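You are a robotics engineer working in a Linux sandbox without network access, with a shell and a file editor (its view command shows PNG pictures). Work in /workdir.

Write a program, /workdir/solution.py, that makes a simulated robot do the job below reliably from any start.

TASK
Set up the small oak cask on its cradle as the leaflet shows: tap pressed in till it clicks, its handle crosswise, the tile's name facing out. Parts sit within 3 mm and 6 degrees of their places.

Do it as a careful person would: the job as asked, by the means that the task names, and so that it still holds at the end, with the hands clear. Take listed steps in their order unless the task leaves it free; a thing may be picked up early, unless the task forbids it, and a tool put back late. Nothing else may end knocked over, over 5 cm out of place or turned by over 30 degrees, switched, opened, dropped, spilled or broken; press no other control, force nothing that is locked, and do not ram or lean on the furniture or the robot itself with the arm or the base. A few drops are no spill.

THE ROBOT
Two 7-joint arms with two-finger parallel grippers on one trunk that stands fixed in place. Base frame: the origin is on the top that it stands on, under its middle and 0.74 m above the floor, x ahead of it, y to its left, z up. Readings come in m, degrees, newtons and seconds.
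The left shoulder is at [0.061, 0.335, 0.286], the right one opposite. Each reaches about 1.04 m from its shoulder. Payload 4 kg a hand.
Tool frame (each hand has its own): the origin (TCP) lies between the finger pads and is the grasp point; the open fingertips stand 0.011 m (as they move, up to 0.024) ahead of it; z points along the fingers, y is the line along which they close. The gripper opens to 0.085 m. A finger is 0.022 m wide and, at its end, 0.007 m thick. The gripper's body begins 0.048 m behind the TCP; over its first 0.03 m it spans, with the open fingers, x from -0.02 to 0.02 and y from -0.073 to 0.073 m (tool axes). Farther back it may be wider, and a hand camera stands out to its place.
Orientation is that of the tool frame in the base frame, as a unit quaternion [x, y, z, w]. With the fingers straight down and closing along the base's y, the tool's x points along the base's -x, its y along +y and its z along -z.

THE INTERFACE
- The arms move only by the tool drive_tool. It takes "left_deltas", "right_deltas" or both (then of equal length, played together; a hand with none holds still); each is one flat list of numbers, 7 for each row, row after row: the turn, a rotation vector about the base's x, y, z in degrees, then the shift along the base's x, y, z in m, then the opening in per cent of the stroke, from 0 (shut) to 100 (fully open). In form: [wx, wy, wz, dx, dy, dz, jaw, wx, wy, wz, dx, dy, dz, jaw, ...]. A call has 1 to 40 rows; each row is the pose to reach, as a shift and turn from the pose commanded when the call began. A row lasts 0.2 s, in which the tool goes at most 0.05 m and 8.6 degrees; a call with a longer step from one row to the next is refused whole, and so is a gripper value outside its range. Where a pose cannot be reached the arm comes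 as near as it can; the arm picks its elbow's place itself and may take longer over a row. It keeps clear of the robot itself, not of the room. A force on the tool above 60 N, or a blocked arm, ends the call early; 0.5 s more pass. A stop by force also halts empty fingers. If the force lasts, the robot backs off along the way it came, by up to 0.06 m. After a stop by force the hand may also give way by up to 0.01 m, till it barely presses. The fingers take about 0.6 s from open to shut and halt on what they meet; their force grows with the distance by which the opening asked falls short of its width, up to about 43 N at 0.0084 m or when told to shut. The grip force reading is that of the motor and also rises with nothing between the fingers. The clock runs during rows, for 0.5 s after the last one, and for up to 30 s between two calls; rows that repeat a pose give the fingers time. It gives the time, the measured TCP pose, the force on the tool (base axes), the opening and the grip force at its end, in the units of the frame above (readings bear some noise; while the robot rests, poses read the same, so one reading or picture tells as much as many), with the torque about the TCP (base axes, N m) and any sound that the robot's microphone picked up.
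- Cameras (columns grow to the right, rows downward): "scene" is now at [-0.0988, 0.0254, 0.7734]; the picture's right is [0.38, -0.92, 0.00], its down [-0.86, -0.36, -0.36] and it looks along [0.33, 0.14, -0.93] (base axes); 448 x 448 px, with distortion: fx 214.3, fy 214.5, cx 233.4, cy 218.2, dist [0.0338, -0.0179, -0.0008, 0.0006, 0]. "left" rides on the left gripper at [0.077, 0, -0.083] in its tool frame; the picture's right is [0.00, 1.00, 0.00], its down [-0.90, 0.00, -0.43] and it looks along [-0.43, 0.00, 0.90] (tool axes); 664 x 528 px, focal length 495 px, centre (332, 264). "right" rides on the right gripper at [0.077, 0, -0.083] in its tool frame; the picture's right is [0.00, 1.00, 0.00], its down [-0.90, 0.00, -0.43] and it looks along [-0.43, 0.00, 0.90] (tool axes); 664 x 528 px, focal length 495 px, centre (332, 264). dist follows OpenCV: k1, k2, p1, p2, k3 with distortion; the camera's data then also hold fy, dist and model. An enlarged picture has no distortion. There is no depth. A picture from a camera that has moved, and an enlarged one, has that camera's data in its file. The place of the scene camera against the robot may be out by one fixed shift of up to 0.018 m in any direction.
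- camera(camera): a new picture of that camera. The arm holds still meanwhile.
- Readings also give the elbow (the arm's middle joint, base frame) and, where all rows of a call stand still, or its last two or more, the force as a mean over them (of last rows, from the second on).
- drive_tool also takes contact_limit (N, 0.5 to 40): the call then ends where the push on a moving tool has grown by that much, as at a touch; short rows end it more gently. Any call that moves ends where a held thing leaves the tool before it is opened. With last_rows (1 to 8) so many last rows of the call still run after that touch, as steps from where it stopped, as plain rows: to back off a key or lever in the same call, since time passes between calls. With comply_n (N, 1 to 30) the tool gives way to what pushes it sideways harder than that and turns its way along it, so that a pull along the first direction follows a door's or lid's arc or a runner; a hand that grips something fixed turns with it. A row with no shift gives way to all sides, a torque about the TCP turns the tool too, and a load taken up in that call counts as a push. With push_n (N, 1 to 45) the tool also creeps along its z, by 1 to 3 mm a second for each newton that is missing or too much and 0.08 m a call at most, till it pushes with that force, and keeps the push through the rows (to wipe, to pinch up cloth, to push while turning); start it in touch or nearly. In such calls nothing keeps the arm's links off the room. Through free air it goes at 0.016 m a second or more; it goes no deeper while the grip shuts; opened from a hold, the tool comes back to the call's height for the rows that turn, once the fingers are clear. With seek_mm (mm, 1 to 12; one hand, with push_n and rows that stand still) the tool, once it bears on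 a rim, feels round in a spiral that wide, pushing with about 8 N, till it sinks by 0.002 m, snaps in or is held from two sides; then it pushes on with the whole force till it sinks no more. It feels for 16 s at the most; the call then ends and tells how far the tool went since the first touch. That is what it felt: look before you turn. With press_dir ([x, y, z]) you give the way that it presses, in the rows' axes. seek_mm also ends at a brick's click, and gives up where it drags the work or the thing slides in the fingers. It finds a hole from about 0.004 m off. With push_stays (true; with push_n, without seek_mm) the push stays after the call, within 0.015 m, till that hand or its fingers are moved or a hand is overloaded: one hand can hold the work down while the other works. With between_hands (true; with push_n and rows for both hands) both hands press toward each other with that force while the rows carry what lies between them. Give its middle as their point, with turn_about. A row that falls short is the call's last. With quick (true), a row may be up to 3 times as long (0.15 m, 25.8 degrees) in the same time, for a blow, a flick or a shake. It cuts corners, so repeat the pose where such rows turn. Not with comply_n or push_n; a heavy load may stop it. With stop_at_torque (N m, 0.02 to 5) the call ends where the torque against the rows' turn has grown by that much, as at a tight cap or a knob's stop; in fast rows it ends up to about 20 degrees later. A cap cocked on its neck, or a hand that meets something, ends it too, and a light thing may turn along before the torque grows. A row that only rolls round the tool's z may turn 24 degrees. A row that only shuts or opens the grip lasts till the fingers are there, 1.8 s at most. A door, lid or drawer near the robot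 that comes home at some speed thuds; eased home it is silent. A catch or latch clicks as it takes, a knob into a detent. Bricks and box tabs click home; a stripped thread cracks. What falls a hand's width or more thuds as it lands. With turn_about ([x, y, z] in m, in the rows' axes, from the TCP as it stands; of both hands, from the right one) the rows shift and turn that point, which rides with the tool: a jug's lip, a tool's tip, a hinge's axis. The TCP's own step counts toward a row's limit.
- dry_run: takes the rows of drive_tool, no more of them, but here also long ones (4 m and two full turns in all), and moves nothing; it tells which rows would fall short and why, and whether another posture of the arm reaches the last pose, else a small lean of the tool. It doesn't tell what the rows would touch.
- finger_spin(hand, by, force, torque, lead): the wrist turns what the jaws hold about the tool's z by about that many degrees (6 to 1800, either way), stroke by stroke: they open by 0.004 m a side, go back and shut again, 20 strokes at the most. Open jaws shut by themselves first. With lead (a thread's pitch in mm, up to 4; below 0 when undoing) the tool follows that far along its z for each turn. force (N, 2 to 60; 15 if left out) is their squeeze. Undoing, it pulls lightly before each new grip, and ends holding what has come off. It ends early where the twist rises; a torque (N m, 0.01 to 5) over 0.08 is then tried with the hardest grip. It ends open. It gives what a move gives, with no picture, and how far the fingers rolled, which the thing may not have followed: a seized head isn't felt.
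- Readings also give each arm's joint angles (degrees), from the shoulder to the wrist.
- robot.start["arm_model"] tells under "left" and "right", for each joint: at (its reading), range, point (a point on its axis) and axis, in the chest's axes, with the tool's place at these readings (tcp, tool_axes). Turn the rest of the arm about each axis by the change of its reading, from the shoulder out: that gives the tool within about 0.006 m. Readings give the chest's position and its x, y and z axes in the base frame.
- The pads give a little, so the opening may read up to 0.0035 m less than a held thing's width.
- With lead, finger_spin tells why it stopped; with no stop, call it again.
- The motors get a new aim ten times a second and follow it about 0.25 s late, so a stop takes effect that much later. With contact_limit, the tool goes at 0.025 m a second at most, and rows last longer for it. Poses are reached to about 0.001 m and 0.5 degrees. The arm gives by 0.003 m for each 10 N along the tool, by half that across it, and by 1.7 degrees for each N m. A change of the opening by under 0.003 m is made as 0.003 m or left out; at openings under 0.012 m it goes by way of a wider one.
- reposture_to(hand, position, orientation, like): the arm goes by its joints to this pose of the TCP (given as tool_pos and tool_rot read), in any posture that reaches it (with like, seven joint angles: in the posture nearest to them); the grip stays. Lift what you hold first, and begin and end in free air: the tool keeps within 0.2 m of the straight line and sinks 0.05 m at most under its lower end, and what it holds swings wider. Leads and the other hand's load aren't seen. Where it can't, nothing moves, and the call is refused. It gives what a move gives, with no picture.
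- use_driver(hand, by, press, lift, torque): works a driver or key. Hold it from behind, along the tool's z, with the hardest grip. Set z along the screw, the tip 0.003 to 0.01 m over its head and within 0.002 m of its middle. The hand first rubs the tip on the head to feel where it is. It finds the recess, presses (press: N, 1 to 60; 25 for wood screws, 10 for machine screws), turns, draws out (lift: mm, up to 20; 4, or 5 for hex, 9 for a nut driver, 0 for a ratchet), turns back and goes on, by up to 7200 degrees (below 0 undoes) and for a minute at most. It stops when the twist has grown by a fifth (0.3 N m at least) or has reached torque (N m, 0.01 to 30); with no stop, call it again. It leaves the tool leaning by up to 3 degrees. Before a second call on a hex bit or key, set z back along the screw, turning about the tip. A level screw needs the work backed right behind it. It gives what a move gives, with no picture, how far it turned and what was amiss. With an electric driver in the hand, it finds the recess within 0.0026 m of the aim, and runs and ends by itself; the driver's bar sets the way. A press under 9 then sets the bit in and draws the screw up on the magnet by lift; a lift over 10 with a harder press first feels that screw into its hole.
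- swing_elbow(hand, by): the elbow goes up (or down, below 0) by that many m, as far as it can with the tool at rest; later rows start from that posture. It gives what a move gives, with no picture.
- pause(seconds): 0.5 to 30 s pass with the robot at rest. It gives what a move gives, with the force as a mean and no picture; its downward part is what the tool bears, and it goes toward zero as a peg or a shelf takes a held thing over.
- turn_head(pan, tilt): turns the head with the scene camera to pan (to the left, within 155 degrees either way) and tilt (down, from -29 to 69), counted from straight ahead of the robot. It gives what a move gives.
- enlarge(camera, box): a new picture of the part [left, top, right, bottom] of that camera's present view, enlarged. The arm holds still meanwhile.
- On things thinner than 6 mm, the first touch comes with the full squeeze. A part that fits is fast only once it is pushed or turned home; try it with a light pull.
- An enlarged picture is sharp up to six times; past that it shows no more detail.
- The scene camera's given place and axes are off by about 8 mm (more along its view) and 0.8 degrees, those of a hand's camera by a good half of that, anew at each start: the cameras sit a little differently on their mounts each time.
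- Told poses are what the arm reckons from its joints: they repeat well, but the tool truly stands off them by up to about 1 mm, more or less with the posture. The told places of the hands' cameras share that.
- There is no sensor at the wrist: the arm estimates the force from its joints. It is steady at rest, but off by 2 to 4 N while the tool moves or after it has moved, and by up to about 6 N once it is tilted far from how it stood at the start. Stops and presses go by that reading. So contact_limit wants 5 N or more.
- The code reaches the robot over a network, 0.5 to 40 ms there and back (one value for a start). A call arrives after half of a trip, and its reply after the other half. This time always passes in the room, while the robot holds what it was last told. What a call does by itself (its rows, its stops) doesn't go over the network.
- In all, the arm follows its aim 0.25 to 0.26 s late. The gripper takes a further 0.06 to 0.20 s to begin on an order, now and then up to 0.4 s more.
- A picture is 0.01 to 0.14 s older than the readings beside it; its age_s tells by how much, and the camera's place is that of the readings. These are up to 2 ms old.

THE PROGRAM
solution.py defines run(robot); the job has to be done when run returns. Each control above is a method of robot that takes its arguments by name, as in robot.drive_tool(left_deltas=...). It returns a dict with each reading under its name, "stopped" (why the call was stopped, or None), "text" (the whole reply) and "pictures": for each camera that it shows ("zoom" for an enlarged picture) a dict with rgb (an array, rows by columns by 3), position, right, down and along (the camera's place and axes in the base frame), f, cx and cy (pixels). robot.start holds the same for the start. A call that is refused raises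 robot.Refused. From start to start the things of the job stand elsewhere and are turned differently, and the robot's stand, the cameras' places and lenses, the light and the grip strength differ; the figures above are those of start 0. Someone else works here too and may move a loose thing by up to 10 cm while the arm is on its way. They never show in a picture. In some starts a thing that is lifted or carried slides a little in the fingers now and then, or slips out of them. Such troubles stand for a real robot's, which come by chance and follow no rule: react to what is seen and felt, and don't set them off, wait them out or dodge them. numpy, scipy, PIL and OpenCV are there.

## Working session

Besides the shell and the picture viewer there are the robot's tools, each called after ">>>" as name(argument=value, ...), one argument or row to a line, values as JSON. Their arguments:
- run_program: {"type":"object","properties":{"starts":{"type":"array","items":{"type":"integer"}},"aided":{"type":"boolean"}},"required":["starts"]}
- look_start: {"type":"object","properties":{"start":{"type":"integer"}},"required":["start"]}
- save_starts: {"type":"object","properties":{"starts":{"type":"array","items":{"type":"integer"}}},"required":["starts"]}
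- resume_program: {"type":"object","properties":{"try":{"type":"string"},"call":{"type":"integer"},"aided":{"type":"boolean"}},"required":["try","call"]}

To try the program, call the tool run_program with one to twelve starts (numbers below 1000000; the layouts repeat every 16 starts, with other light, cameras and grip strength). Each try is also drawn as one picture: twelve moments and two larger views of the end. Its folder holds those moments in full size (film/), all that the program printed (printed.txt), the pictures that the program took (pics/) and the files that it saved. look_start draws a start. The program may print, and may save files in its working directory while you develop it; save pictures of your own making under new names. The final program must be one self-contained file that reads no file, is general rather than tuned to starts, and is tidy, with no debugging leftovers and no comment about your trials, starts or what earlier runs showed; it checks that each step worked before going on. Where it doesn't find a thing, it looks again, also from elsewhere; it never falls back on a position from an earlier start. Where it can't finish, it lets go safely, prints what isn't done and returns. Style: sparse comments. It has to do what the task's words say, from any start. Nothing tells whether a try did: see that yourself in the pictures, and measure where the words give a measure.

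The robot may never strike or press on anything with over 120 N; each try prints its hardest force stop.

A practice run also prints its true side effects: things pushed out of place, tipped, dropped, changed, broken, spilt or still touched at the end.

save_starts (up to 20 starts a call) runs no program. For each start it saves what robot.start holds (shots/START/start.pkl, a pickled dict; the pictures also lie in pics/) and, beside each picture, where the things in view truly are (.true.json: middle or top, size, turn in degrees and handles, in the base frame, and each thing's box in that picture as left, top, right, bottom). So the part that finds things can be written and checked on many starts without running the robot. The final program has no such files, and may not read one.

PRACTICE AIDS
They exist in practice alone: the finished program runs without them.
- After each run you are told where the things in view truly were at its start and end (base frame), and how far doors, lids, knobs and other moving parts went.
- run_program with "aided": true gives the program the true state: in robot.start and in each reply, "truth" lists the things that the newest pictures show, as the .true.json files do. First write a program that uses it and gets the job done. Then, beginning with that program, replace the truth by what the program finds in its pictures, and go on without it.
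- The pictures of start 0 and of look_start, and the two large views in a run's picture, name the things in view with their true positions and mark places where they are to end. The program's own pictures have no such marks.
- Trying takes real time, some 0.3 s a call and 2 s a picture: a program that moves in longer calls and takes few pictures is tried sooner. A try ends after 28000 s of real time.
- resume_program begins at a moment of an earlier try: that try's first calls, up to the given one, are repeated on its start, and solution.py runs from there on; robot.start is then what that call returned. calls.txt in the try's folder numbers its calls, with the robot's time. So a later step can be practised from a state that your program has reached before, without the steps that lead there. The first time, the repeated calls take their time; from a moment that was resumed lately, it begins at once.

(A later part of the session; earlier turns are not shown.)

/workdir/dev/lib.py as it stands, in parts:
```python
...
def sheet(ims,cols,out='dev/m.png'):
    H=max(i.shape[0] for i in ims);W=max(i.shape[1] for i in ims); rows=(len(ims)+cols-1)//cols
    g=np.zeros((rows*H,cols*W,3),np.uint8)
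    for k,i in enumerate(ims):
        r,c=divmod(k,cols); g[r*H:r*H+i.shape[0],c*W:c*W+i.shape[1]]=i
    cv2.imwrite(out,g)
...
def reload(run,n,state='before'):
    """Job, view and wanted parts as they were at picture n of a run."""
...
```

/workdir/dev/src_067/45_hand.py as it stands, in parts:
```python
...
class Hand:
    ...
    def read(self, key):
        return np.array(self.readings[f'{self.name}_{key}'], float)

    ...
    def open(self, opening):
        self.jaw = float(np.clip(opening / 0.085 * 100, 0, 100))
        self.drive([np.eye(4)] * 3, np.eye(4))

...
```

```bash
cd /workdir && cat src/00_geom.py src/10_shape.py src/30_fit.py; cat dev/hook.py dev/e16.py dev/lib.py
```

```text
"""Sets up the table cask: tile, cup, cask, tap, handle, bung and vent peg, in the leaflet's order."""
from contextlib import suppress
from dataclasses import dataclass
from functools import cached_property
from operator import itemgetter

import cv2
import numpy as np
from scipy.spatial import cKDTree
from scipy.spatial.transform import Rotation

MM = 0.001
EX, EY, EZ = np.eye(3)


class Trouble(Exception):
    """A step that could not be finished; lost is a part that has to be looked for again."""
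    lost = None


class Missing(Trouble):
    def __init__(self, part):
        super().__init__(f'the {part.name} is not where it was expected')
        self.lost = None if part.held else part


# ---------------------------------------------------------------- poses

def unit(v):
    v = np.asarray(v, float)
    return v / np.linalg.norm(v, axis=-1, keepdims=True)


def pose(R=None, p=(0, 0, 0)):
    T = np.eye(4)
    T[:3, :3] = np.eye(3) if R is None else R
    T[:3, 3] = p
    return T


def shift(*p):
    return pose(None, np.ravel(p))


def turn(axis, degrees):
    return pose(Rotation.from_rotvec(unit(axis) * degrees, degrees=True).as_matrix())


def twist(v):
    return pose(Rotation.from_rotvec(v[3:]).as_matrix(), v[:3])


def untwist(T):
    return np.r_[T[:3, 3], Rotation.from_matrix(T[:3, :3]).as_rotvec()]


def inv(T):
    return pose(T[:3, :3].T, -T[:3, :3].T @ T[:3, 3])


def adjoint(T):
    R = T[:3, :3]
    return np.block([[R, np.cross(T[:3, 3], R.T).T], [0 * R, R]])


def carry(T, P):
    return np.asarray(P, float) @ T[:3, :3].T + T[:3, 3]


def frame(z, x, p=(0, 0, 0)):
    z = unit(z)
    x = unit(x - z * np.dot(x, z))
    return pose(np.column_stack([x, np.cross(z, x), z]), p)


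def flat(x, y, yaw=0.0, z=0.0):
    return shift(x, y, z) @ turn(EZ, yaw)


def yaw_of(T):
    return np.degrees(np.arctan2(T[1, 0], T[0, 0]))


def angle(a, b):
    return np.degrees(np.arccos(np.clip(unit(a) @ unit(b), -1, 1)))


def apart(A, B):
    """Distance (m) and angle (degrees) between two poses."""
    v = untwist(inv(A) @ B)
    return np.linalg.norm(v[:3]), np.degrees(np.linalg.norm(v[3:]))


def between(A, B, t):
    w = Rotation.from_matrix(B[:3, :3] @ A[:3, :3].T).as_rotvec()
    return pose(Rotation.from_rotvec(w * t).as_matrix() @ A[:3, :3], A[:3, 3] + t * (B[:3, 3] - A[:3, 3]))


def interpolate(way, step, swing):
    """Poses along way, at most step (m) and swing (degrees) apart, and closer at either end."""
    marks = np.r_[0, np.cumsum([max(d / step, a / swing, 1e-6) for d, a in map(apart, way, way[1:])])]
    speed = np.ones(int(np.ceil(marks[-1])) + 2 * (marks[-1] > 1))
    speed[[0, -1]] = 0.5
    rows = []
    for s in np.interp(np.cumsum(speed) / speed.sum() * marks[-1], marks, range(len(way))):
        i = min(int(s), len(way) - 2)
        rows.append(between(way[i], way[i + 1], s - i))
    return rows


# ---------------------------------------------------------------- shapes (sizes in mm)

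class Shape:
    """A part's edges and volume, in its own frame."""

    def __init__(self, spacing):
        self.spacing = spacing
        self.curves, self.cones, self.solids, self.hollows = [], [], [], []

    def count(self, length):
        return max(2, int(length / self.spacing))

    def path(self, *corners, closed=False):
        corners = np.array(corners + corners[:1] * closed, float)
        for a, b in zip(corners, corners[1:]):
            n = self.count(np.linalg.norm(b - a))
            self.curves.append((np.linspace(a, b, 2 * n + 1)[1::2] * MM, np.tile(unit(b - a), (n, 1))))

    def arc(self, at, radius, height, first=0, last=360):
        n = self.count(radius * np.radians(last - first))
        a = np.radians(np.linspace(first, last, 2 * n + 1)[1::2])
        P = np.c_[radius * np.cos(a), radius * np.sin(a), np.full(n, height)]
        self.curves.append((carry(at, P * MM), np.c_[-np.sin(a), np.cos(a), 0 * a] @ at[:3, :3].T))

    def prism(self, outline, low, high, at=np.eye(4), hollow=False, edges='lhs'):
        """A convex outline (anticlockwise) drawn out along z; edges at its low and high end and its sides."""
        xy = np.array(outline, float)
        normal = unit(np.roll(xy, -1, 0) - xy) @ [[0, -1], [1, 0]]
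        reach = (normal * xy).sum(1)

        def depth(P):
            Q = carry(inv(at), P) / MM
            return np.minimum((reach - Q[:, :2] @ normal.T).min(1), np.minimum(Q[:, 2] - low, high - Q[:, 2]))

        (self.hollows if hollow else self.solids).append(depth)
        ends = [carry(at, np.c_[xy, np.full(len(xy), z)] * MM) / MM for z in (low, high)]
        for key, end in zip('lh', ends):
            if key in edges:
                self.path(*end, closed=True)
        if 's' in edges:
            for a, b in zip(*ends):
                self.path(a, b)

    def box(self, x, y, z, **how):
        self.prism([(x[0], y[0]), (x[1], y[0]), (x[1], y[1]), (x[0], y[1])], *z, **how)

    def lathe(self, profile, rings=(), at=np.eye(4), hollow=False):
        """A profile of (radius, height) turned about z; rings are the corners that show as circles."""
        r, z = np.array(profile, float).T

        def depth(P):
            Q = carry(inv(at), P) / MM
            side = np.interp(Q[:, 2], z, r) - np.hypot(Q[:, 0], Q[:, 1])
            return np.minimum(side, np.minimum(Q[:, 2] - z[0], z[-1] - Q[:, 2]))

        (self.hollows if hollow else self.solids).append(depth)
        for i in rings:
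            self.arc(at, r[i], z[i])
        for i in range(len(r) - 1):
            if not hollow and z[i + 1] - z[i] > 1.5:
                n = self.count(z[i + 1] - z[i])
                self.cones.append((at, r[i] * MM, z[i] * MM, r[i + 1] * MM, z[i + 1] * MM, n))

    def depth(self, P):
        """How many mm each point lies inside the part; below 0 outside."""
        d = np.max([f(P) for f in self.solids], axis=0)
        for f in self.hollows:
            d = np.minimum(d, -f(P))
        return d

    def edges(self, eye):
        """Points and directions of the creases, and of the outline as it is seen from eye."""
        curves = list(self.curves)
        for at, r0, z0, r1, z1, n in self.cones:
            e = carry(inv(at), eye)
            cosine = (r0 + (r1 - r0) / (z1 - z0) * (e[2] - z0)) / max(np.hypot(e[0], e[1]), 1e-6)
            if abs(cosine) < 0.97:
                for a in np.arctan2(e[1], e[0]) + np.arccos(cosine) * np.array([1, -1]):
                    A, B = carry(at, [[r * np.cos(a), r * np.sin(a), z] for r, z in ((r0, z0), (r1, z1))])
                    curves.append((np.linspace(A, B, 2 * n + 1)[1::2], np.tile(unit(B - A), (n, 1))))
        return np.vstack([c[0] for c in curves]), np.vstack([c[1] for c in curves])

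    def finish(self):
        P = np.vstack([self.edges(eye)[0] for eye in (EX + 0.1 * EY, EY + 0.1 * EZ, EZ + 0.1 * EX)])
        self.low, self.high = P.min(0) - 0.004, P.max(0) + 0.004
        return self

    def hides(self, eye, P):
        """Which points the part hides from eye."""
        ray = unit(eye - P)
        with np.errstate(divide='ignore', invalid='ignore'):
            bounds = (np.array([self.low, self.high])[:, None] - P) / ray
        near = np.maximum(np.nanmax(bounds.min(0), axis=1), 0.0008)
        far = np.minimum(np.nanmin(bounds.max(0), axis=1), np.linalg.norm(eye - P, axis=1))
        hidden = far > near
        if hidden.any():
            t = near[hidden, None] + (far - near)[hidden, None] * np.linspace(0, 1, 32) ** 2
            Q = P[hidden, None] + t[..., None] * ray[hidden, None]
            hidden[hidden] = (self.depth(Q.reshape(-1, 3)).reshape(t.shape) > 0.15).any(1)
        return hidden


ALONG_X = frame(EX, EY)
ALONG_Y = frame(EY, EZ)


# ---------------------------------------------------------------- fitting shapes to pictures

CAMERA = frame([-np.sin(np.radians(25.5)), 0, np.cos(np.radians(25.5))], EY, [0.077, 0, -0.083])


class Body:
    """Something with a pose to be found: T is the estimate, drawn toward prior by sigma (mm, degrees).

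    All three count in the frame of its parent: another body, a hand, or None for the base.
    """

    def __init__(self, shape, T, sigma=(1,) * 6, parent=None):
        self.shape = shape
        self.expect(parent, T, sigma)

    def expect(self, parent, T, sigma):
        self.parent, self.T, self.prior = parent, T, T
        self.sigma = np.r_[np.array(sigma[:3]) * MM, np.radians(sigma[3:])]

    @property
    def place(self):
        return self.parent.place @ self.T if self.parent else self.T

    @property
    def chain(self):
        return [*self.parent.chain, self] if isinstance(self.parent, Body) else [self]


class View:
    """One picture with its camera; mount is the camera's error on its mount, slack the arm's at this pose."""

    def __init__(self, picture, hand):
        self.rgb = np.ascontiguousarray(picture['rgb'][..., :3])
        self.soft = cv2.GaussianBlur(self.rgb.astype(np.float32), (0, 0), 0.7)
        self.f, self.centre = picture['f'], np.array([picture['cx'], picture['cy']]) - 0.5
        axes = np.column_stack([picture[k] for k in ('right', 'down', 'along')])
        self.told = pose(Rotation.from_matrix(axes).as_matrix(), picture['position'])
        self.hand, self.mount = hand, hand.mount
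        self.slack = Body(None, np.eye(4), (0.6, 0.6, 0.6, 0.12, 0.12, 0.12))
        self.fingers = Body(fingers(hand.width), np.eye(4), parent=hand)

    @property
    def tool(self):
        return self.told @ self.slack.T @ inv(CAMERA)

    @property
    def camera(self):
        return self.told @ self.slack.T @ self.mount.T

    def seen(self, body):
        """The body's pose in the camera's frame."""
        if body.parent is self.hand:
            return inv(self.camera) @ self.tool @ body.T
        return inv(self.camera) @ body.place

    def pixels(self, Q):
        return self.f * Q[..., :2] / np.maximum(Q[..., 2:], 1e-3) + self.centre

    def project(self, P):
        return self.pixels(carry(inv(self.camera), P))

    def inside(self, uv, border=3):
        return ((uv > border) & (uv < np.array(self.rgb.shape[1::-1]) - 1 - border)).all(-1)

    def outline(self, body, others=(), whole=False):
        """The body's visible edge points: in its frame, in the picture, their normals there, and how much each tells.

        All tell alike, but on a held part as much as they move when that slides, and less where they crowd together.
        """
        M = self.seen(body)
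        P, D = body.shape.edges(inv(M)[:3, 3])
        Q = carry(M, P)
        keep = (whole | self.inside(self.pixels(Q))) & (Q[:, 2] > 0.03)
        for other in {body} if whole and body.parent is not self.hand else {body, self.fingers, *others}:
            back = inv(self.seen(other))
            keep[keep] = ~other.shape.hides(back[:3, 3], carry(back, Q[keep]))
        P, Q, D = P[keep], Q[keep], D[keep] @ M[:3, :3].T
        uv = self.pixels(Q)
        along = self.pixels(Q + 1e-4 * D) - uv
        spread = np.linalg.norm(along, axis=1) * Q[:, 2] / (1e-4 * self.f)
        P, Q, uv, along, spread = (values[spread > 0.2] for values in (P, Q, uv, along, spread))
        normal = unit(along) @ [[0, 1], [-1, 0]]
        if body.parent is not self.hand:
            return P, uv, normal, np.ones(len(P))
        g = np.c_[normal, -(normal * Q[:, :2]).sum(1) / Q[:, 2]] @ CAMERA[:3, :3].T
        return P, uv, normal, (np.hypot(g[:, 0], g[:, 2]) + 0.1) * spread

    def profiles(self, uv, normal, steps):
        """Colours across each edge point."""
        grid = uv[:, None] + steps[:, None] * normal[:, None]
        side = 1.3 * normal[:, None, ::-1] * [1, -1]
        maps = [(grid + k * side).astype(np.float32) for k in (-1, 0, 1)]
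        return sum(cv2.remap(self.soft, m, None, cv2.INTER_LINEAR, borderMode=cv2.BORDER_REPLICATE) for m in maps) / 3

    @cached_property
    def warmth(self):
        """How much redder than the bench each pixel is."""
        ratio = np.log((self.soft[..., 0] + 4) / (self.soft[..., 2] + 4))
        pale = ratio[(ratio > -0.15) & (ratio < 0.55) & (self.soft[..., 1] > 0.5 * np.median(self.soft[..., 1]))]
        return cv2.blur(ratio - (np.median(pale) if pale.size else 0.25), (3, 3))

    @cached_property
    def ridges(self):
        """For eight directions, how clear an edge passes near each pixel."""
        gx, gy = (cv2.Sobel(np.sqrt(self.soft), cv2.CV_32F, *d, scale=1 / 8) for d in ((1, 0), (0, 1)))
        a, b = (gx * gx - gy * gy).sum(2), 2 * (gx * gy).sum(2)
        size = np.hypot(a, b) + 1e-9
        clear = size / (size + 0.2 ** 2)
        turns = np.arange(8) * np.pi / 4
        maps = [(clear * np.maximum((a * np.cos(t) + b * np.sin(t)) / size, 0) ** 2).astype(np.float32) for t in turns]
        return np.array([cv2.GaussianBlur(cv2.dilate(m, np.ones((5, 5))), (0, 0), 1.5) for m in maps])

    def sample(self, image, uv, *layer):
        u, v = np.moveaxis(np.clip(np.rint(uv).astype(int), 0, np.array(self.rgb.shape[1::-1]) - 1), -1, 0)
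        return image[(*layer, v, u)]

    def rate(self, body, shifts, points=80):
        """How well the body's edges would agree for each of these shifts (camera axes)."""
        M = self.seen(body)
        P, _, normal, telling = self.outline(body, whole=True)
        if len(P) < 12:
            return np.zeros(len(shifts))
        total = telling.cumsum()
        some = np.searchsorted(total, (np.arange(points) + 0.5) / points * total[-1])
        layer = np.rint(np.arctan2(normal[some, 1], normal[some, 0]) * 8 / np.pi).astype(int) % 8
        uv = self.pixels(carry(M, P[some]) + shifts[:, None])
        return np.where(self.inside(uv), self.sample(self.ridges, uv, layer), 0.25).mean(1)

    def edges_near(self, uv, normal, reach):
        """For each point, the offset of the likeliest edge within reach (pixels) and how clear it is, 0 to 1."""
        steps = np.arange(-2 * int(reach) - 3, 2 * int(reach) + 4) / 2
        colour = self.profiles(uv, normal, steps)
        slope = np.linalg.norm(colour[:, 2:] - colour[:, :-2], axis=2)
        before, here, after = slope[:, :-2], slope[:, 1:-1], slope[:, 2:]
        score = np.sqrt(here) * ((here >= before) & (here > after)) * np.exp(-(steps[2:-2] / reach) ** 2)
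        at = np.arange(len(uv)), score.argmax(1)
        bend = np.minimum(before[at] - 2 * here[at] + after[at], -1e-6)
        offset = steps[2:-2][at[1]] + np.clip(0.25 * (before[at] - after[at]) / bend, -0.25, 0.25)
        contrast = here[at] * np.sqrt(110 / (colour[:, 2:-2][at].mean(1) + 10))
        return offset, np.clip((contrast - 4) / 12, 0, 1) * (score[at] > 0)


def crowded(uv, normal):
    """Points with another edge of the model close beside them."""
    pairs = cKDTree(uv).query_pairs(5.0, output_type='ndarray')
    i, j = pairs.T
    across = np.abs(((uv[j] - uv[i]) * normal[i]).sum(1))
    close = (across > 1.0) & (across < 3.5) & (np.abs((normal[i] * normal[j]).sum(1)) > 0.9)
    return np.isin(np.arange(len(uv)), pairs[close])


def match(view, body, others, reach):
    P, uv, normal, _ = view.outline(body, others)
    if len(P) < 6:
        return None
    offset, clear = view.edges_near(uv, normal, reach)
    weight = clear * np.where(crowded(uv, normal), 0.15, 1)
    return P, uv + offset[:, None] * normal, normal, weight * min(1, 120 / max(weight.sum(), 1))


def linearise(view, body, P, target, normal):
    """Errors of matched points in pixels, and their slopes for a motion of the body and of the camera."""
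    M = view.seen(body)
    Q = carry(M, P)
    error = ((target - view.pixels(Q)) * normal).sum(1)
    g = view.f / Q[:, 2:] * np.c_[normal, -(normal * Q[:, :2]).sum(1) / Q[:, 2]]
    own = g @ M[:3, :3]
    return error, np.c_[own, np.cross(P, own)], -np.c_[g, np.cross(Q, g)]


def fit(pairs, free, others=(), reaches=(8, 5, 3, 2)):
    """Moves the free bodies (parts, mounts, slacks) till the edges agree for each pair of view and body."""
    column = {body: slice(6 * i, 6 * i + 6) for i, body in enumerate(free)}
    size = 6 * len(column)
    for reach in reaches:
        found = [(view, body, match(view, body, others, reach)) for view, body in pairs]
        for scale in (0.6 * reach, 0.35 * reach, 0.25 * reach):
            H, b = np.zeros((size, size)), np.zeros(size)
            for body, c in column.items():
                root = np.kron(np.eye(2), body.T[:3, :3]) / body.sigma[:, None]
                H[c, c] += root.T @ root
                b[c] += root.T @ root @ untwist(inv(body.T) @ body.prior)
            for view, body, matched in found:
                if matched is None:
                    continue
                error, by_body, by_camera = linearise(view, body, *matched[:3])
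                weight = matched[3] / (1 + (error / scale) ** 2) ** 2
                J = np.zeros((len(error), size))
                slopes = {link: by_body @ adjoint(inv(body.place) @ link.place) for link in body.chain}
                slopes.update({view.mount: by_camera, view.slack: by_camera * (body.parent is not view.hand)})
                for what in slopes.keys() & column.keys():
                    J[:, column[what]] = slopes[what]
                H += J.T @ (J * weight[:, None])
                b += J.T @ (weight * error)
            step = np.linalg.solve(H, b)
            for body, c in column.items():
                body.T = body.T @ twist(step[c])


def agreement(view, body, others=()):
    """The share of the body's visible edge points that lie on an edge of the picture."""
    _, uv, normal, telling = view.outline(body, others)
    if len(uv) < 12:
        return 0.0
    offset, clear = view.edges_near(uv, normal, 3)
    return np.average((np.abs(offset) < 1.3) & (clear > 0.1), weights=telling)


import pickle
np.set_printoptions(precision=2,suppress=True,linewidth=200)
TRUTH={}
_call=Hand.call
_n=[0]
def vec(T):
    v=untwist(T); return np.r_[v[:3]*1e3,np.degrees(v[3:])]
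_log=open('log.txt','w')
_print=print
def log(*a):
    _print(*a,file=_log,flush=True)
def print(*a,**k):
    log('PRINT',*a); _print(*a)
def _logged(self,control,**a):
    try: r=_call(self,control,**a)
    except self.robot.Refused as e:
        log('REFUSED',control,self.name,e); raise
    for t in r.get('truth') or []: TRUTH[t['name']]=t
    _n[0]+=1
    if control in('camera','enlarge'):
        p=dict(next(iter(r['pictures'].values()))); p.update(hand=self.name,width=self.width,told=self.told,truth=dict(TRUTH),joints=self.read('joint angles'))
        p['rgb']=cv2.imencode('.png',p['rgb'])[1]
        pickle.dump(p,open(f'p{_n[0]:03d}.pkl','wb'))
    else:
        extra=[l for l in r['text'].split('\n') if not l.startswith(('time','left_','right_','chest','head pan','left joints','right joints','stopped'))]
        both=len([k for k in a if 'deltas' in k])>1
        log(f'  {_n[0]}',control[:5],self.name[0],np.round(self.told[:3,3]*1e3,1),*([np.round(np.array(r['right_tool_pos'])*1e3,1)] if both else []),'F',r['left_ft_force'],r['right_ft_force'],'w',round(self.width*1e3,1),'g',r.get(self.name+'_finger_force'),'J',np.round(self.read('joint angles')).astype(int),('STOP '+r['stopped'][:150]) if r['stopped'] else '',('UNLIKE '+str(np.round(a['like']))) if 'like' in a and np.abs(self.read('joint angles')-a['like'])[3:].max()>25 else '',' | '.join(extra)[:300])
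    return r
Hand.call=_logged
def _state(j):
    return {p.name:dict(T=p.T,prior=p.prior,sigma=p.sigma,parent=p.parent and p.parent.name) for p in j.parts}
_study=Bench.study
def _seen(self,v,*w):
    old={p:p.place for p in self.parts}; before=_state(self); bias=v.hand.bias
    s=_study(self,v,*w)
    log(f'{_n[0]} see',v.hand.name[0],'slack',vec(v.slack.T))
    for p,a in s.items():
        log(f'      {p.name} {a:.2f} moved',vec(inv(old[p])@p.place),('inhand '+str(vec(p.T)[:3])) if isinstance(p.parent,Hand) else ('seat '+str(vec(inv(p.prior)@p.T))) if p.parent else '')
    im=v.rgb[...,::-1].copy()
    for b in s:
        P,uv,n,_=v.outline(b,self.parts)
        if len(uv)==0: continue
        off,cl=v.edges_near(uv,n,3)
        for q,o,c in zip(uv,off,cl):
            cv2.circle(im,tuple(np.round(q*16).astype(int)),14,(0,255,0) if abs(o)<0.7 and c>0.1 else (0,255,255) if abs(o)<1.3 and c>.1 else (0,0,255),-1,cv2.LINE_AA,4)
    cv2.imwrite(f'v{_n[0]:03d}.jpg',im)
    pickle.dump(dict(mount=v.hand.mount.T,slack=v.slack.T,before=before,after=_state(self),wanted=[p.name for p in w],told={h.name:(h.told,h.bias) for h in (self.left,self.right)}),open(f's{_n[0]:03d}.pkl','wb'))
    return s
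Bench.study=_seen
def _wrap(name):
    f=getattr(Job,name)
    def g(self,*a,**k):
        what=a[0] if a else None
        tag=getattr(getattr(what,'part',what),'name','') if not isinstance(what,Hand) else ''
        log('==',name,tag,_n[0])
        if name in('fit_part','seat_cask','centre_cask','set_in','recover'): checkpoint(self,f'{_n[0]:03d}')
        try: r=f(self,*a,**k)
        except Trouble as e:
            log('!! TROUBLE in',name,e); raise
        if name=='plan':
            h=what.grip.hold; log('   plan: side',yaw_of(r[1]).round(),yaw_of(r[5]).round(),'lean',angle(h[:3,2],-EZ).round(),'roll',np.degrees(np.arcsin(h[2,1])).round())
        if name=='plan_cask': log('   slew',a[0].name,r and round(np.degrees(np.arcsin(-r[0][0,2]))),'rest',np.round(a[1][:3,3]*1e3),'slope',round(slope(a[1])),'yaw',round(yaw_of(a[1])))
        return r
    setattr(Job,name,g)
for _name in ('plan','plan_cask','take','set_in','press_home','fit_part','take_cask','seat_cask','hold_down','centre_cask','inspect','find_again','recover','read_tile','carry_cask','roll_cask','check_all','put_back','straighten','tell_ends'):
    if hasattr(Job,_name): _wrap(_name)

def checkpoint(j,tag):
    st=dict(n=_n[0],readings={k:v for k,v in j.readings.items() if k not in('pictures',)},parts=_state(j),held=j.held_down,
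      extra={p.name:(f.source,f.clicks,f.force) for p,f in j.fittings.items()},fittings={p.name:(f.seat,f.grip and vars(f.grip)) for p,f in j.fittings.items()},
      hands={h.name:dict(mount=h.mount.T,bias=h.bias,tare=h.tare,jaw=h.jaw) for h in (j.left,j.right)})
    pickle.dump(st,open(f'c{tag}.pkl','wb'))
def restore(robot,path=None):
    if path is None:
        import glob
        def near(f):
            r=pickle.load(open(f,'rb'))['readings']
            return sum(np.abs(np.subtract(r[k],robot.start[k])).sum() for k in ('left_joint angles','right_joint angles'))+abs(r['time']-robot.start['time'])/10
        path=min(sorted(glob.glob('/workdir/runs/0[2-9]*/c[0-9]*.pkl')),key=near); print('restoring',path[14:],round(near(path),1))
    st=pickle.load(open(path,'rb'))
    class R:
        def __getattr__(s,k): return getattr(robot,k)
    r=R(); r.start={**st['readings'],**robot.start}
    j=Job(r); _n[0]=st['n']; by={p.name:p for p in (*j.parts,j.left,j.right)}; j.held_down=st['held']
    for p in j.parts:
        d=st['parts'][p.name]
        for k in('T','prior','sigma'): setattr(p,k,d[k])
        p.parent=d['parent'] and by[d['parent']]
    for p,f in j.fittings.items():
        f.seat,g=st['fittings'][p.name]; f.grip=g and Grip(**g)
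        if 'extra' in st: f.source,f.clicks,f.force=st['extra'][p.name]
    for h in (j.left,j.right):
        d=st['hands'][h.name]; h.mount.T=d['mount']; h.bias=d['bias']; h.tare=d['tare']; h.jaw=d['jaw']
        if h.name+'_aim' in st['readings']: j.readings[h.name+'_aim']=st['readings'][h.name+'_aim']
    return j


def run(robot):
    job = restore(robot)
    part = next(p for p in job.parts if p.held)
    job.insist(job.fit_part, part)
    job.withdraw()
import pickle,glob,json,os,sys,time
exec(''.join(open(f).read() for f in sorted(glob.glob('src/*.py'))))
np.set_printoptions(precision=2,suppress=True,linewidth=200)
NAMES=dict(cradle='cask cradle',cask='small oak cask',tap='wooden tap',handle='tap handle',bung='cask bung',peg='vent peg',tile='name tile',cup='drip cup',tap_holder='tap holder',tile_holder='tile holder')
def truthpose(name,t):
    x,y,z=t['centre']; yaw=t['yaw']
    if name=='cradle': return flat(x,y,yaw-90)@shift(-0.0203,-0.0325,0)
    if name=='cask': return flat(x,y,yaw-180,z)
    if name=='tap': return flat(x,y,yaw+90,0.0365)@shift(-0.0285,0,0)
    if name.endswith('holder'): return flat(x,y,yaw)
    return flat(x,y,yaw,t['foot_top_z'][0])
SH=dict(cradle=cradle_shape(),cask=cask_shape(),tap=tap_shape(),handle=handle_shape(),bung=bung_shape(),peg=peg_shape(),tile=tile_shape(),cup=cup_shape(),tap_holder=holder_shape(210),tile_holder=holder_shape(150))
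def load(run):
    out=[]
    for f in sorted(glob.glob(f'runs/{run}/p[0-9]*.pkl')):
        p=pickle.load(open(f,'rb'))
        if p['rgb'].ndim<3: p['rgb']=cv2.imdecode(p['rgb'],cv2.IMREAD_UNCHANGED)
        out.append(p)
    return out
def draw(view,bodies,sc=1):
    im=cv2.resize(view.rgb,None,fx=sc,fy=sc,interpolation=cv2.INTER_CUBIC)[...,::-1].copy()
    for b in bodies:
        P,uv,n,_=view.outline(b,[o for o in bodies])
        if len(uv)==0: continue
        off,cl=view.edges_near(uv,n,3)
        for q,o,c in zip(uv,off,cl):
            col=(0,255,0) if abs(o)<0.7 and c>0.1 else (0,255,255) if abs(o)<1.3 and c>.1 else (0,0,255)
            cv2.circle(im,tuple(np.round(((q+0.5)*sc-0.5)*16).astype(int)),16,col,-1,cv2.LINE_AA,4)
    return im
def sheet(ims,cols,out='dev/m.png'):
    H=max(i.shape[0] for i in ims);W=max(i.shape[1] for i in ims); rows=(len(ims)+cols-1)//cols
    g=np.zeros((rows*H,cols*W,3),np.uint8)
    for k,i in enumerate(ims):
        r,c=divmod(k,cols); g[r*H:r*H+i.shape[0],c*W:c*W+i.shape[1]]=i
    cv2.imwrite(out,g)
def vec(T):
    v=untwist(T); return np.r_[v[:3]*1e3,np.degrees(v[3:])]
def reload(run,n,state='before'):
    """Job, view and wanted parts as they were at picture n of a run."""
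    p=pickle.load(open(f'runs/{run}/p{n:03d}.pkl','rb')); s=pickle.load(open(f'runs/{run}/s{n:03d}.pkl','rb'))
    p['rgb']=cv2.imdecode(p['rgb'],cv2.IMREAD_UNCHANGED)
    class R: pass
    r=R(); r.start=pickle.load(open('shots/0/start.pkl','rb')); j=Job(r); by={q.name:q for q in (*j.parts,j.left,j.right)}
    for h in (j.left,j.right):
        T,h.bias=s['told'][h.name]
        j.readings[h.name+'_tool_pos']=T[:3,3]; j.readings[h.name+'_tool_rot']=Rotation.from_matrix(T[:3,:3]).as_quat()
    h=by[p['hand']]; j.readings[h.name+'_grip_width']=p['width']; h.mount.T=s['mount']
    for q in j.parts:
        if q.name not in s[state]: continue
        d=s[state][q.name]
        for k in('T','prior','sigma'): setattr(q,k,d[k])
        q.parent=d['parent'] and by[d['parent']]
    v=View(p,h)
    if state=='after': v.slack.T=s['slack']
    return j,v,[by[w] for w in s['wanted']]
def shots(pattern):
    for f in sorted(glob.glob(f'runs/{pattern}/s[0-9]*.pkl')):
        s=pickle.load(open(f,'rb'))
        if 'before' in s: yield f.split('/')[1],int(f[-7:-4]),s
```

```bash
cd /workdir && grep -n "" runs/067_start234/log.txt | sed -n '/== fit_part vent peg/,$p' | cut -c1-210 | head -90; ls runs/067_start234 | tr '\n' ' '
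```

```text
306:== fit_part vent peg 183
307:  184 drive l [287.  120.3 290.1] F [0.4, -0.9, 0.8] [-0.7, -1.2, 0.5] w 47.7 g 0.2 J [ 10   4 -33 107   1  71 -74]   
308:  185 repos l [360.3 640.3 300.2] F [0.7, -1.7, 1.3] [-0.7, -1.2, 0.5] w 47.7 g 0.1 J [-46  18   0  87   0  76  16]   
309:== take vent peg 185
310:== plan vent peg 185
311:   plan: side 80.0 90.0 lean 15.0 roll 0.0
312:  186 repos r [126.4 -84.6 289.9] F [0.7, -1.7, 1.3] [-1.1, -1.4, 1.4] w 74.2 g 0.0 J [ 72   6  -5 106   1  83   3]   
313:  187 drive r [126.7 -84.9 105.7] F [0.7, -1.5, 1.3] [-0.4, -1.2, 0.7] w 74.2 g 0.1 J [ 74  24  -3 124   3  47   2]   
314:188 see r slack [ 0.01  0.39 -0.43 -0.01  0.01  0.01]
315:      tile holder 0.99 moved [ 0.28 -0.1  -0.    0.01  0.01  0.18] 
316:      vent peg 0.97 moved [ 0.24  0.22 -0.02 -0.29 -0.31  0.18] seat [-0.04  0.18 -0.01 -0.3  -0.32 -0.  ]
317:  189 drive r [124.4 -88.2  90.3] F [0.5, -1.7, 1.3] [-0.6, -1.5, 0.6] w 33.3 g 0.0 J [ 74  25  -3 126   3  43   0]   
318:  190 drive r [123.2 -97.4  56.1] F [0.6, -1.5, 1.3] [-1.0, -0.2, 1.0] w 33.3 g 0.1 J [ 74  30  -2 130   4  35   0]   
319:191 see r slack [-0.    0.13 -0.16  0.03  0.03  0.02]
320:      tile holder 0.96 moved [-0.19 -0.06 -0.    0.01  0.    0.02] 
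321:      vent peg 0.86 moved [-0.28 -0.29  0.21 -0.28  0.23  0.02] seat [-0.12 -0.05  0.2  -0.59 -0.09  0.  ]
322:  192 drive r [123.1 -97.2  56.4] F [0.7, -1.6, 1.3] [-1.0, -0.8, 1.1] w 12.8 g 47.2 J [ 74  30  -3 130   4  35   0]   
323:  193 drive r [123.1 -96.9  79.4] F [0.7, -1.7, 1.4] [-0.5, -1.3, -0.1] w 0.0 g 33.7 J [ 73  26  -3 129   4  40   1] STOP stopped in row 7 (right hand): the held thing left the tool; the commanded pose is n
324:!! TROUBLE in take the right hand was stopped on its way
325:!! TROUBLE in fit_part the right hand was stopped on its way
326:PRINT Trying again: the right hand was stopped on its way.
327:== recover  193
328:  194 drive r [123.  -97.7 289.4] F [0.7, -1.6, 1.4] [-0.6, -1.0, 1.1] w 0.0 g 33.8 J [ 70   4  -6 108   1  83   4]   
329:  195 repos r [ 400.3 -250.3  299.6] F [0.8, -1.6, 1.4] [0.5, -1.0, 0.6] w 0.0 g 33.5 J [ 16   7   4 101  -1  72  18]   
330:== find_again vent peg 195
331:  196 drive r [ 400.2 -250.3  299.6] F [0.7, -1.6, 1.2] [0.4, -1.0, 0.6] w 85.1 g 0.1 J [ 16   7   4 101  -1  72  18]   
332:  197 repos r [  89.2 -102.6  311.6] F [0.8, -1.8, 1.4] [-0.3, -1.0, 0.6] w 85.1 g 0.1 J [ 107   -6   -7  117   23   80 -119]   
333:198 see r slack [0. 0. 0. 0. 0. 0.]
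334:      vent peg 0.40 moved [0. 0. 0. 0. 0. 0.] 
335:  199 repos r [ 111.4 -134.8  312.2] F [0.7, -1.5, 1.3] [0.5, -0.5, -0.1] w 85.1 g 0.1 J [ 83 -35   0 132   6  58 -15]   
336:200 see r slack [0. 0. 0. 0. 0. 0.]
337:      vent peg 0.40 moved [0. 0. 0. 0. 0. 0.] 
338:  201 repos r [111.8 -70.7 312.1] F [0.6, -1.6, 1.5] [-0.9, -1.7, 0.5] w 85.1 g 0.1 J [ 114   13   31   98    5   93 -153]   
339:202 see r slack [0. 0. 0. 0. 0. 0.]
340:      vent peg 0.40 moved [0. 0. 0. 0. 0. 0.] 
341:  203 repos r [ 198.1 -103.1  305.1] F [0.5, -1.4, 1.4] [-0.4, -1.2, 0.7] w 85.1 g 0.1 J [ 67  -7   3 114   6  71 -66]   
342:204 see r slack [0. 0. 0. 0. 0. 0.]
343:      vent peg 0.04 moved [0. 0. 0. 0. 0. 0.] 
344:  205 repos r [148.8 -32.6 304.4] F [0.6, -1.6, 1.3] [0.8, -1.6, -0.4] w 85.1 g 0.0 J [ 73  -2   0 110   0  67  -3]   
345:206 see r slack [0. 0. 0. 0. 0. 0.]
346:      vent peg 0.04 moved [0. 0. 0. 0. 0. 0.] 
347:  207 repos r [ 149.3 -172.8  304.8] F [0.5, -1.6, 1.3] [1.1, -0.8, 0.9] w 85.1 g 0.0 J [  66  -14    0  119    4   79 -137]   
348:208 see r slack [0. 0. 0. 0. 0. 0.]
349:      vent peg 0.00 moved [0. 0. 0. 0. 0. 0.] 
350:!! TROUBLE in find_again lost the vent peg
351:!! TROUBLE in recover lost the vent peg
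352:PRINT Gave up, since lost the vent peg. Not done: the vent peg, the last check.
353:  209 repos r [ 400.1 -250.3  300.1] F [0.7, -1.5, 1.4] [-0.5, -0.7, -0.6] w 85.1 g 0.1 J [ 16   6   3 101   0  72  18]   
c020.pkl c029.pkl c039.pkl c048.pkl c057.pkl c078.pkl c097.pkl c117.pkl c126.pkl c145.pkl c152.pkl c160.pkl c183.pkl c193.pkl calls.txt film film.png log.txt p003.pkl p005.pkl p008.pkl p013.pkl p015.pkl p017.pkl p020.pkl p024.pkl p027.pkl p031.pkl p033.pkl p039.pkl p043.pkl p046.pkl p050.pkl p052.pkl p057.pkl p063.pkl p065.pkl p067.pkl p071.pkl p073.pkl p078.pkl p081.pkl p084.pkl p091.pkl p099.pkl p101.pkl p107.pkl p117.pkl p121.pkl p124.pkl p128.pkl p130.pkl p136.pkl p145.pkl p152.pkl p155.pkl p158.pkl p162.pkl p164.pkl p170.pkl p183.pkl p188.pkl p191.pkl p198.pkl p200.pkl p202.pkl p204.pkl p206.pkl p208.pkl pics printed.txt s020.pkl s024.pkl s027.pkl s031.pkl s033.pkl s039.pkl s043.pkl s046.pkl s050.pkl s052.pkl s057.pkl s063.pkl s065.pkl s067.pkl s071.pkl s073.pkl s078.pkl s081.pkl s084.pkl s091.pkl s099.pkl s101.pkl s107.pkl s117.pkl s121.pkl s124.pkl s128.pkl s130.pkl s136.pkl s145.pkl s152.pkl s155.pkl s158.pkl s162.pkl s164.pkl s170.pkl s183.pkl s188.pkl s191.pkl s198.pkl s200.pkl s202.pkl s204.pkl s206.pkl s208.pkl solution.py v020.jpg v024.jpg v027.jpg v031.jpg v033.jpg v039.jpg v043.jpg v046.jpg v050.jpg v052.jpg v057.jpg v063.jpg v065.jpg v067.jpg v071.jpg v073.jpg v078.jpg v081.jpg v084.jpg v091.jpg v099.jpg v101.jpg v107.jpg v117.jpg v121.jpg v124.jpg v128.jpg v130.jpg v136.jpg v145.jpg v152.jpg v155.jpg v158.jpg v162.jpg v164.jpg v170.jpg v183.jpg v188.jpg v191.jpg v198.jpg v200.jpg v202.jpg v204.jpg v206.jpg v208.jpg 
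```

```bash
cd /workdir && grep -n "" runs/067_start229/log.txt | sed -n '/== fit_part vent peg/,$p' | cut -c1-210 | head -70; ls runs/067_start229 | tr '\n' ' '
```

```text
303:== fit_part vent peg 180
304:  181 drive l [286.5 120.4 290.3] F [-0.3, 1.1, 0.1] [0.4, -0.2, 1.1] w 47.2 g 0.0 J [   4    4  -40  107    2   71 -105]   
305:  182 repos l [360.3 640.6 300. ] F [1.2, -0.3, -0.7] [0.4, -0.2, 1.2] w 47.2 g 0.0 J [-46  18   0  87   0  76  16]   
306:== take vent peg 182
307:== plan vent peg 182
308:   plan: side 101.0 90.0 lean 0.0 roll 0.0
309:  183 repos r [184.1 -33.9 290. ] F [1.3, -0.4, -0.6] [1.2, -1.1, 0.1] w 74.0 g 0.1 J [ 65   4  -2 106   0  70  33]   
310:  184 drive r [184.1 -35.  107.7] F [1.1, -0.3, -0.6] [0.0, -0.1, 1.4] w 74.0 g 0.1 J [ 64  21  -4 126   2  33  32]   
311:185 see r slack [ 0.    0.06 -0.14  0.02  0.01  0.01]
312:      tile holder 0.98 moved [-0.14  0.08 -0.    0.    0.01  0.04] 
313:      vent peg 0.87 moved [-0.32  0.25  0.04 -0.15 -0.5   0.04] seat [-0.19  0.14  0.04 -0.15 -0.5   0.  ]
314:  186 drive r [184.2 -36.   92.7] F [1.2, -0.2, -0.6] [0.6, -0.6, 0.3] w 32.4 g 0.1 J [ 64  22  -3 128   2  29  31]   
315:  187 drive r [183.7 -35.8  57. ] F [1.2, -0.3, -0.5] [-0.3, -1.1, 1.5] w 32.4 g 0.0 J [ 66  28  -1 130   1  22  32]   
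316:188 see r slack [ 0.   -0.07  0.13 -0.   -0.   -0.  ]
317:      tile holder 0.94 moved [-0.27  0.14  0.   -0.   -0.   -0.09] 
318:      vent peg 0.95 moved [ 0.26  0.12  0.07  0.26  0.13 -0.09] seat [ 0.34  0.19  0.11  0.11 -0.37 -0.  ]
319:  189 drive r [183.8 -35.7  57.2] F [1.1, -0.3, -0.5] [-0.1, -0.9, 1.7] w 12.8 g 53.9 J [ 66  28  -1 130   1  22  32]   
320:  190 drive r [183.8 -36.1  82.4] F [1.2, -0.3, -0.6] [-0.9, -1.3, -0.4] w 12.8 g 53.8 J [ 66  24  -2 128   1  27  33]   
321:== set_in vent peg 190
322:  191 drive r [184.2 -36.  140.8] F [1.1, -0.3, -0.6] [0.9, -1.0, -0.9] w 0.0 g 43.5 J [ 64  16  -3 124   1  40  33] STOP stopped in row 4 (right hand): the held thing left the tool; the commanded pose is n
323:!! TROUBLE in set_in the right hand was stopped on its way
324:!! TROUBLE in fit_part the right hand was stopped on its way
325:PRINT Trying again: the right hand was stopped on its way.
326:== recover  191
327:  192 drive r [184.  -36.6 289.6] F [1.1, -0.2, -0.6] [0.0, 0.4, 1.3] w 0.0 g 43.0 J [ 63   3  -4 107   0  70  34]   
328:  193 repos r [ 400.1 -250.6  299.4] F [1.1, -0.2, -0.6] [0.5, 0.3, 1.0] w 0.0 g 43.7 J [ 13   7   0 101   0  73  17]   
329:== find_again vent peg 193
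330:  194 drive r [ 400.  -250.5  299.5] F [1.1, -0.2, -0.5] [0.5, 0.3, 1.0] w 85.2 g 0.1 J [ 13   7   1 101   0  73  17]   
331:  195 repos r [150.7 -34.2 311.7] F [1.1, -0.3, -0.6] [1.8, -1.5, 0.8] w 85.2 g 0.1 J [  78    2  -20  110   27   74 -107]   
332:196 see r slack [-0.03  0.01 -0.   -0.   -0.01 -0.  ]
333:      vent peg 0.55 moved [-0.7  -0.2   0.01  0.   -0.    0.  ] 
334:  197 repos r [172.9 -66.9 312.3] F [1.1, -0.2, -0.5] [0.3, 0.9, -1.1] w 85.2 g 0.1 J [ 63 -21   0 127  -4  48   9]   
335:198 see r slack [-0.03 -0.03  0.    0.01 -0.01  0.  ]
336:      vent peg 0.55 moved [-1.02 -0.37  0.01  0.   -0.    0.  ] 
337:  199 repos r [173.1  -3.5 311.7] F [1.2, -0.2, -0.5] [0.8, -2.8, 1.2] w 85.2 g 0.1 J [  82   22    2   84   12   97 -152]   
338:200 see r slack [-0.02  0.02 -0.   -0.   -0.   -0.  ]
339:      vent peg 0.60 moved [-0.63  0.31  0.   -0.   -0.   -0.  ] 
340:  201 repos r [259.6 -34.9 304.6] F [1.1, -0.2, -0.6] [-0.8, 0.0, 0.1] w 85.2 g 0.0 J [ 56   6  -4 101   6  70 -62]   
341:202 see r slack [0. 0. 0. 0. 0. 0.]
342:      vent peg 0.02 moved [0. 0. 0. 0. 0. 0.] 
343:  203 repos r [210.1  35.7 304.8] F [1.1, -0.3, -0.5] [-0.2, -1.3, -2.0] w 85.2 g 0.0 J [64  9 -4 98  0 68  2]   
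344:204 see r slack [0. 0. 0. 0. 0. 0.]
345:      vent peg 0.09 moved [0. 0. 0. 0. 0. 0.] 
346:  205 repos r [ 210.3 -105.4  304.8] F [1.0, -0.3, -0.6] [0.8, -1.2, 1.4] w 85.2 g 0.1 J [  63   -2    2  109    4   76 -132]   
347:206 see r slack [0. 0. 0. 0. 0. 0.]
348:      vent peg 0.00 moved [0. 0. 0. 0. 0. 0.] 
349:!! TROUBLE in find_again lost the vent peg
350:!! TROUBLE in recover lost the vent peg
351:PRINT Gave up, since lost the vent peg. Not done: the vent peg, the last check.
352:  207 repos r [ 399.6 -250.3  300. ] F [1.2, -0.3, -0.5] [-0.8, -1.1, 0.4] w 85.2 g 0.0 J [ 13   7   0 101   0  72  17]   
c018.pkl c027.pkl c037.pkl c046.pkl c055.pkl c076.pkl c094.pkl c114.pkl c123.pkl c142.pkl c149.pkl c157.pkl c180.pkl c190.pkl c191.pkl calls.txt film film.png log.txt p002.pkl p004.pkl p007.pkl p011.pkl p013.pkl p015.pkl p018.pkl p022.pkl p025.pkl p029.pkl p031.pkl p037.pkl p041.pkl p044.pkl p048.pkl p050.pkl p055.pkl p061.pkl p063.pkl p065.pkl p069.pkl p071.pkl p076.pkl p079.pkl p082.pkl p089.pkl p096.pkl p098.pkl p104.pkl p114.pkl p118.pkl p121.pkl p125.pkl p127.pkl p133.pkl p142.pkl p149.pkl p152.pkl p155.pkl p159.pkl p161.pkl p167.pkl p180.pkl p185.pkl p188.pkl p196.pkl p198.pkl p200.pkl p202.pkl p204.pkl p206.pkl pics printed.txt s018.pkl s022.pkl s025.pkl s029.pkl s031.pkl s037.pkl s041.pkl s044.pkl s048.pkl s050.pkl s055.pkl s061.pkl s063.pkl s065.pkl s069.pkl s071.pkl s076.pkl s079.pkl s082.pkl s089.pkl s096.pkl s098.pkl s104.pkl s114.pkl s118.pkl s121.pkl s125.pkl s127.pkl s133.pkl s142.pkl s149.pkl s152.pkl s155.pkl s159.pkl s161.pkl s167.pkl s180.pkl s185.pkl s188.pkl s196.pkl s198.pkl s200.pkl s202.pkl s204.pkl s206.pkl solution.py v018.jpg v022.jpg v025.jpg v029.jpg v031.jpg v037.jpg v041.jpg v044.jpg v048.jpg v050.jpg v055.jpg v061.jpg v063.jpg v065.jpg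 v069.jpg v071.jpg v076.jpg v079.jpg v082.jpg v089.jpg v096.jpg v098.jpg v104.jpg v114.jpg v118.jpg v121.jpg v125.jpg v127.jpg v133.jpg v142.jpg v149.jpg v152.jpg v155.jpg v159.jpg v161.jpg v167.jpg v180.jpg v185.jpg v188.jpg v196.jpg v198.jpg v200.jpg v202.jpg v204.jpg v206.jpg 
```

```bash
cd /workdir && cat > dev/t63.py <<'E'
exec(open('dev/lib.py').read())
ims=[]
for run,ns in (('067_start234',(198,200,204)),('067_start229',(196,202,204))):
    for n in ns:
        j,v,w=reload(run,n)
        ims.append(v.rgb[...,::-1])
sheet(ims,3)
E
python3 dev/t63.py
```

```text
(no output)
```

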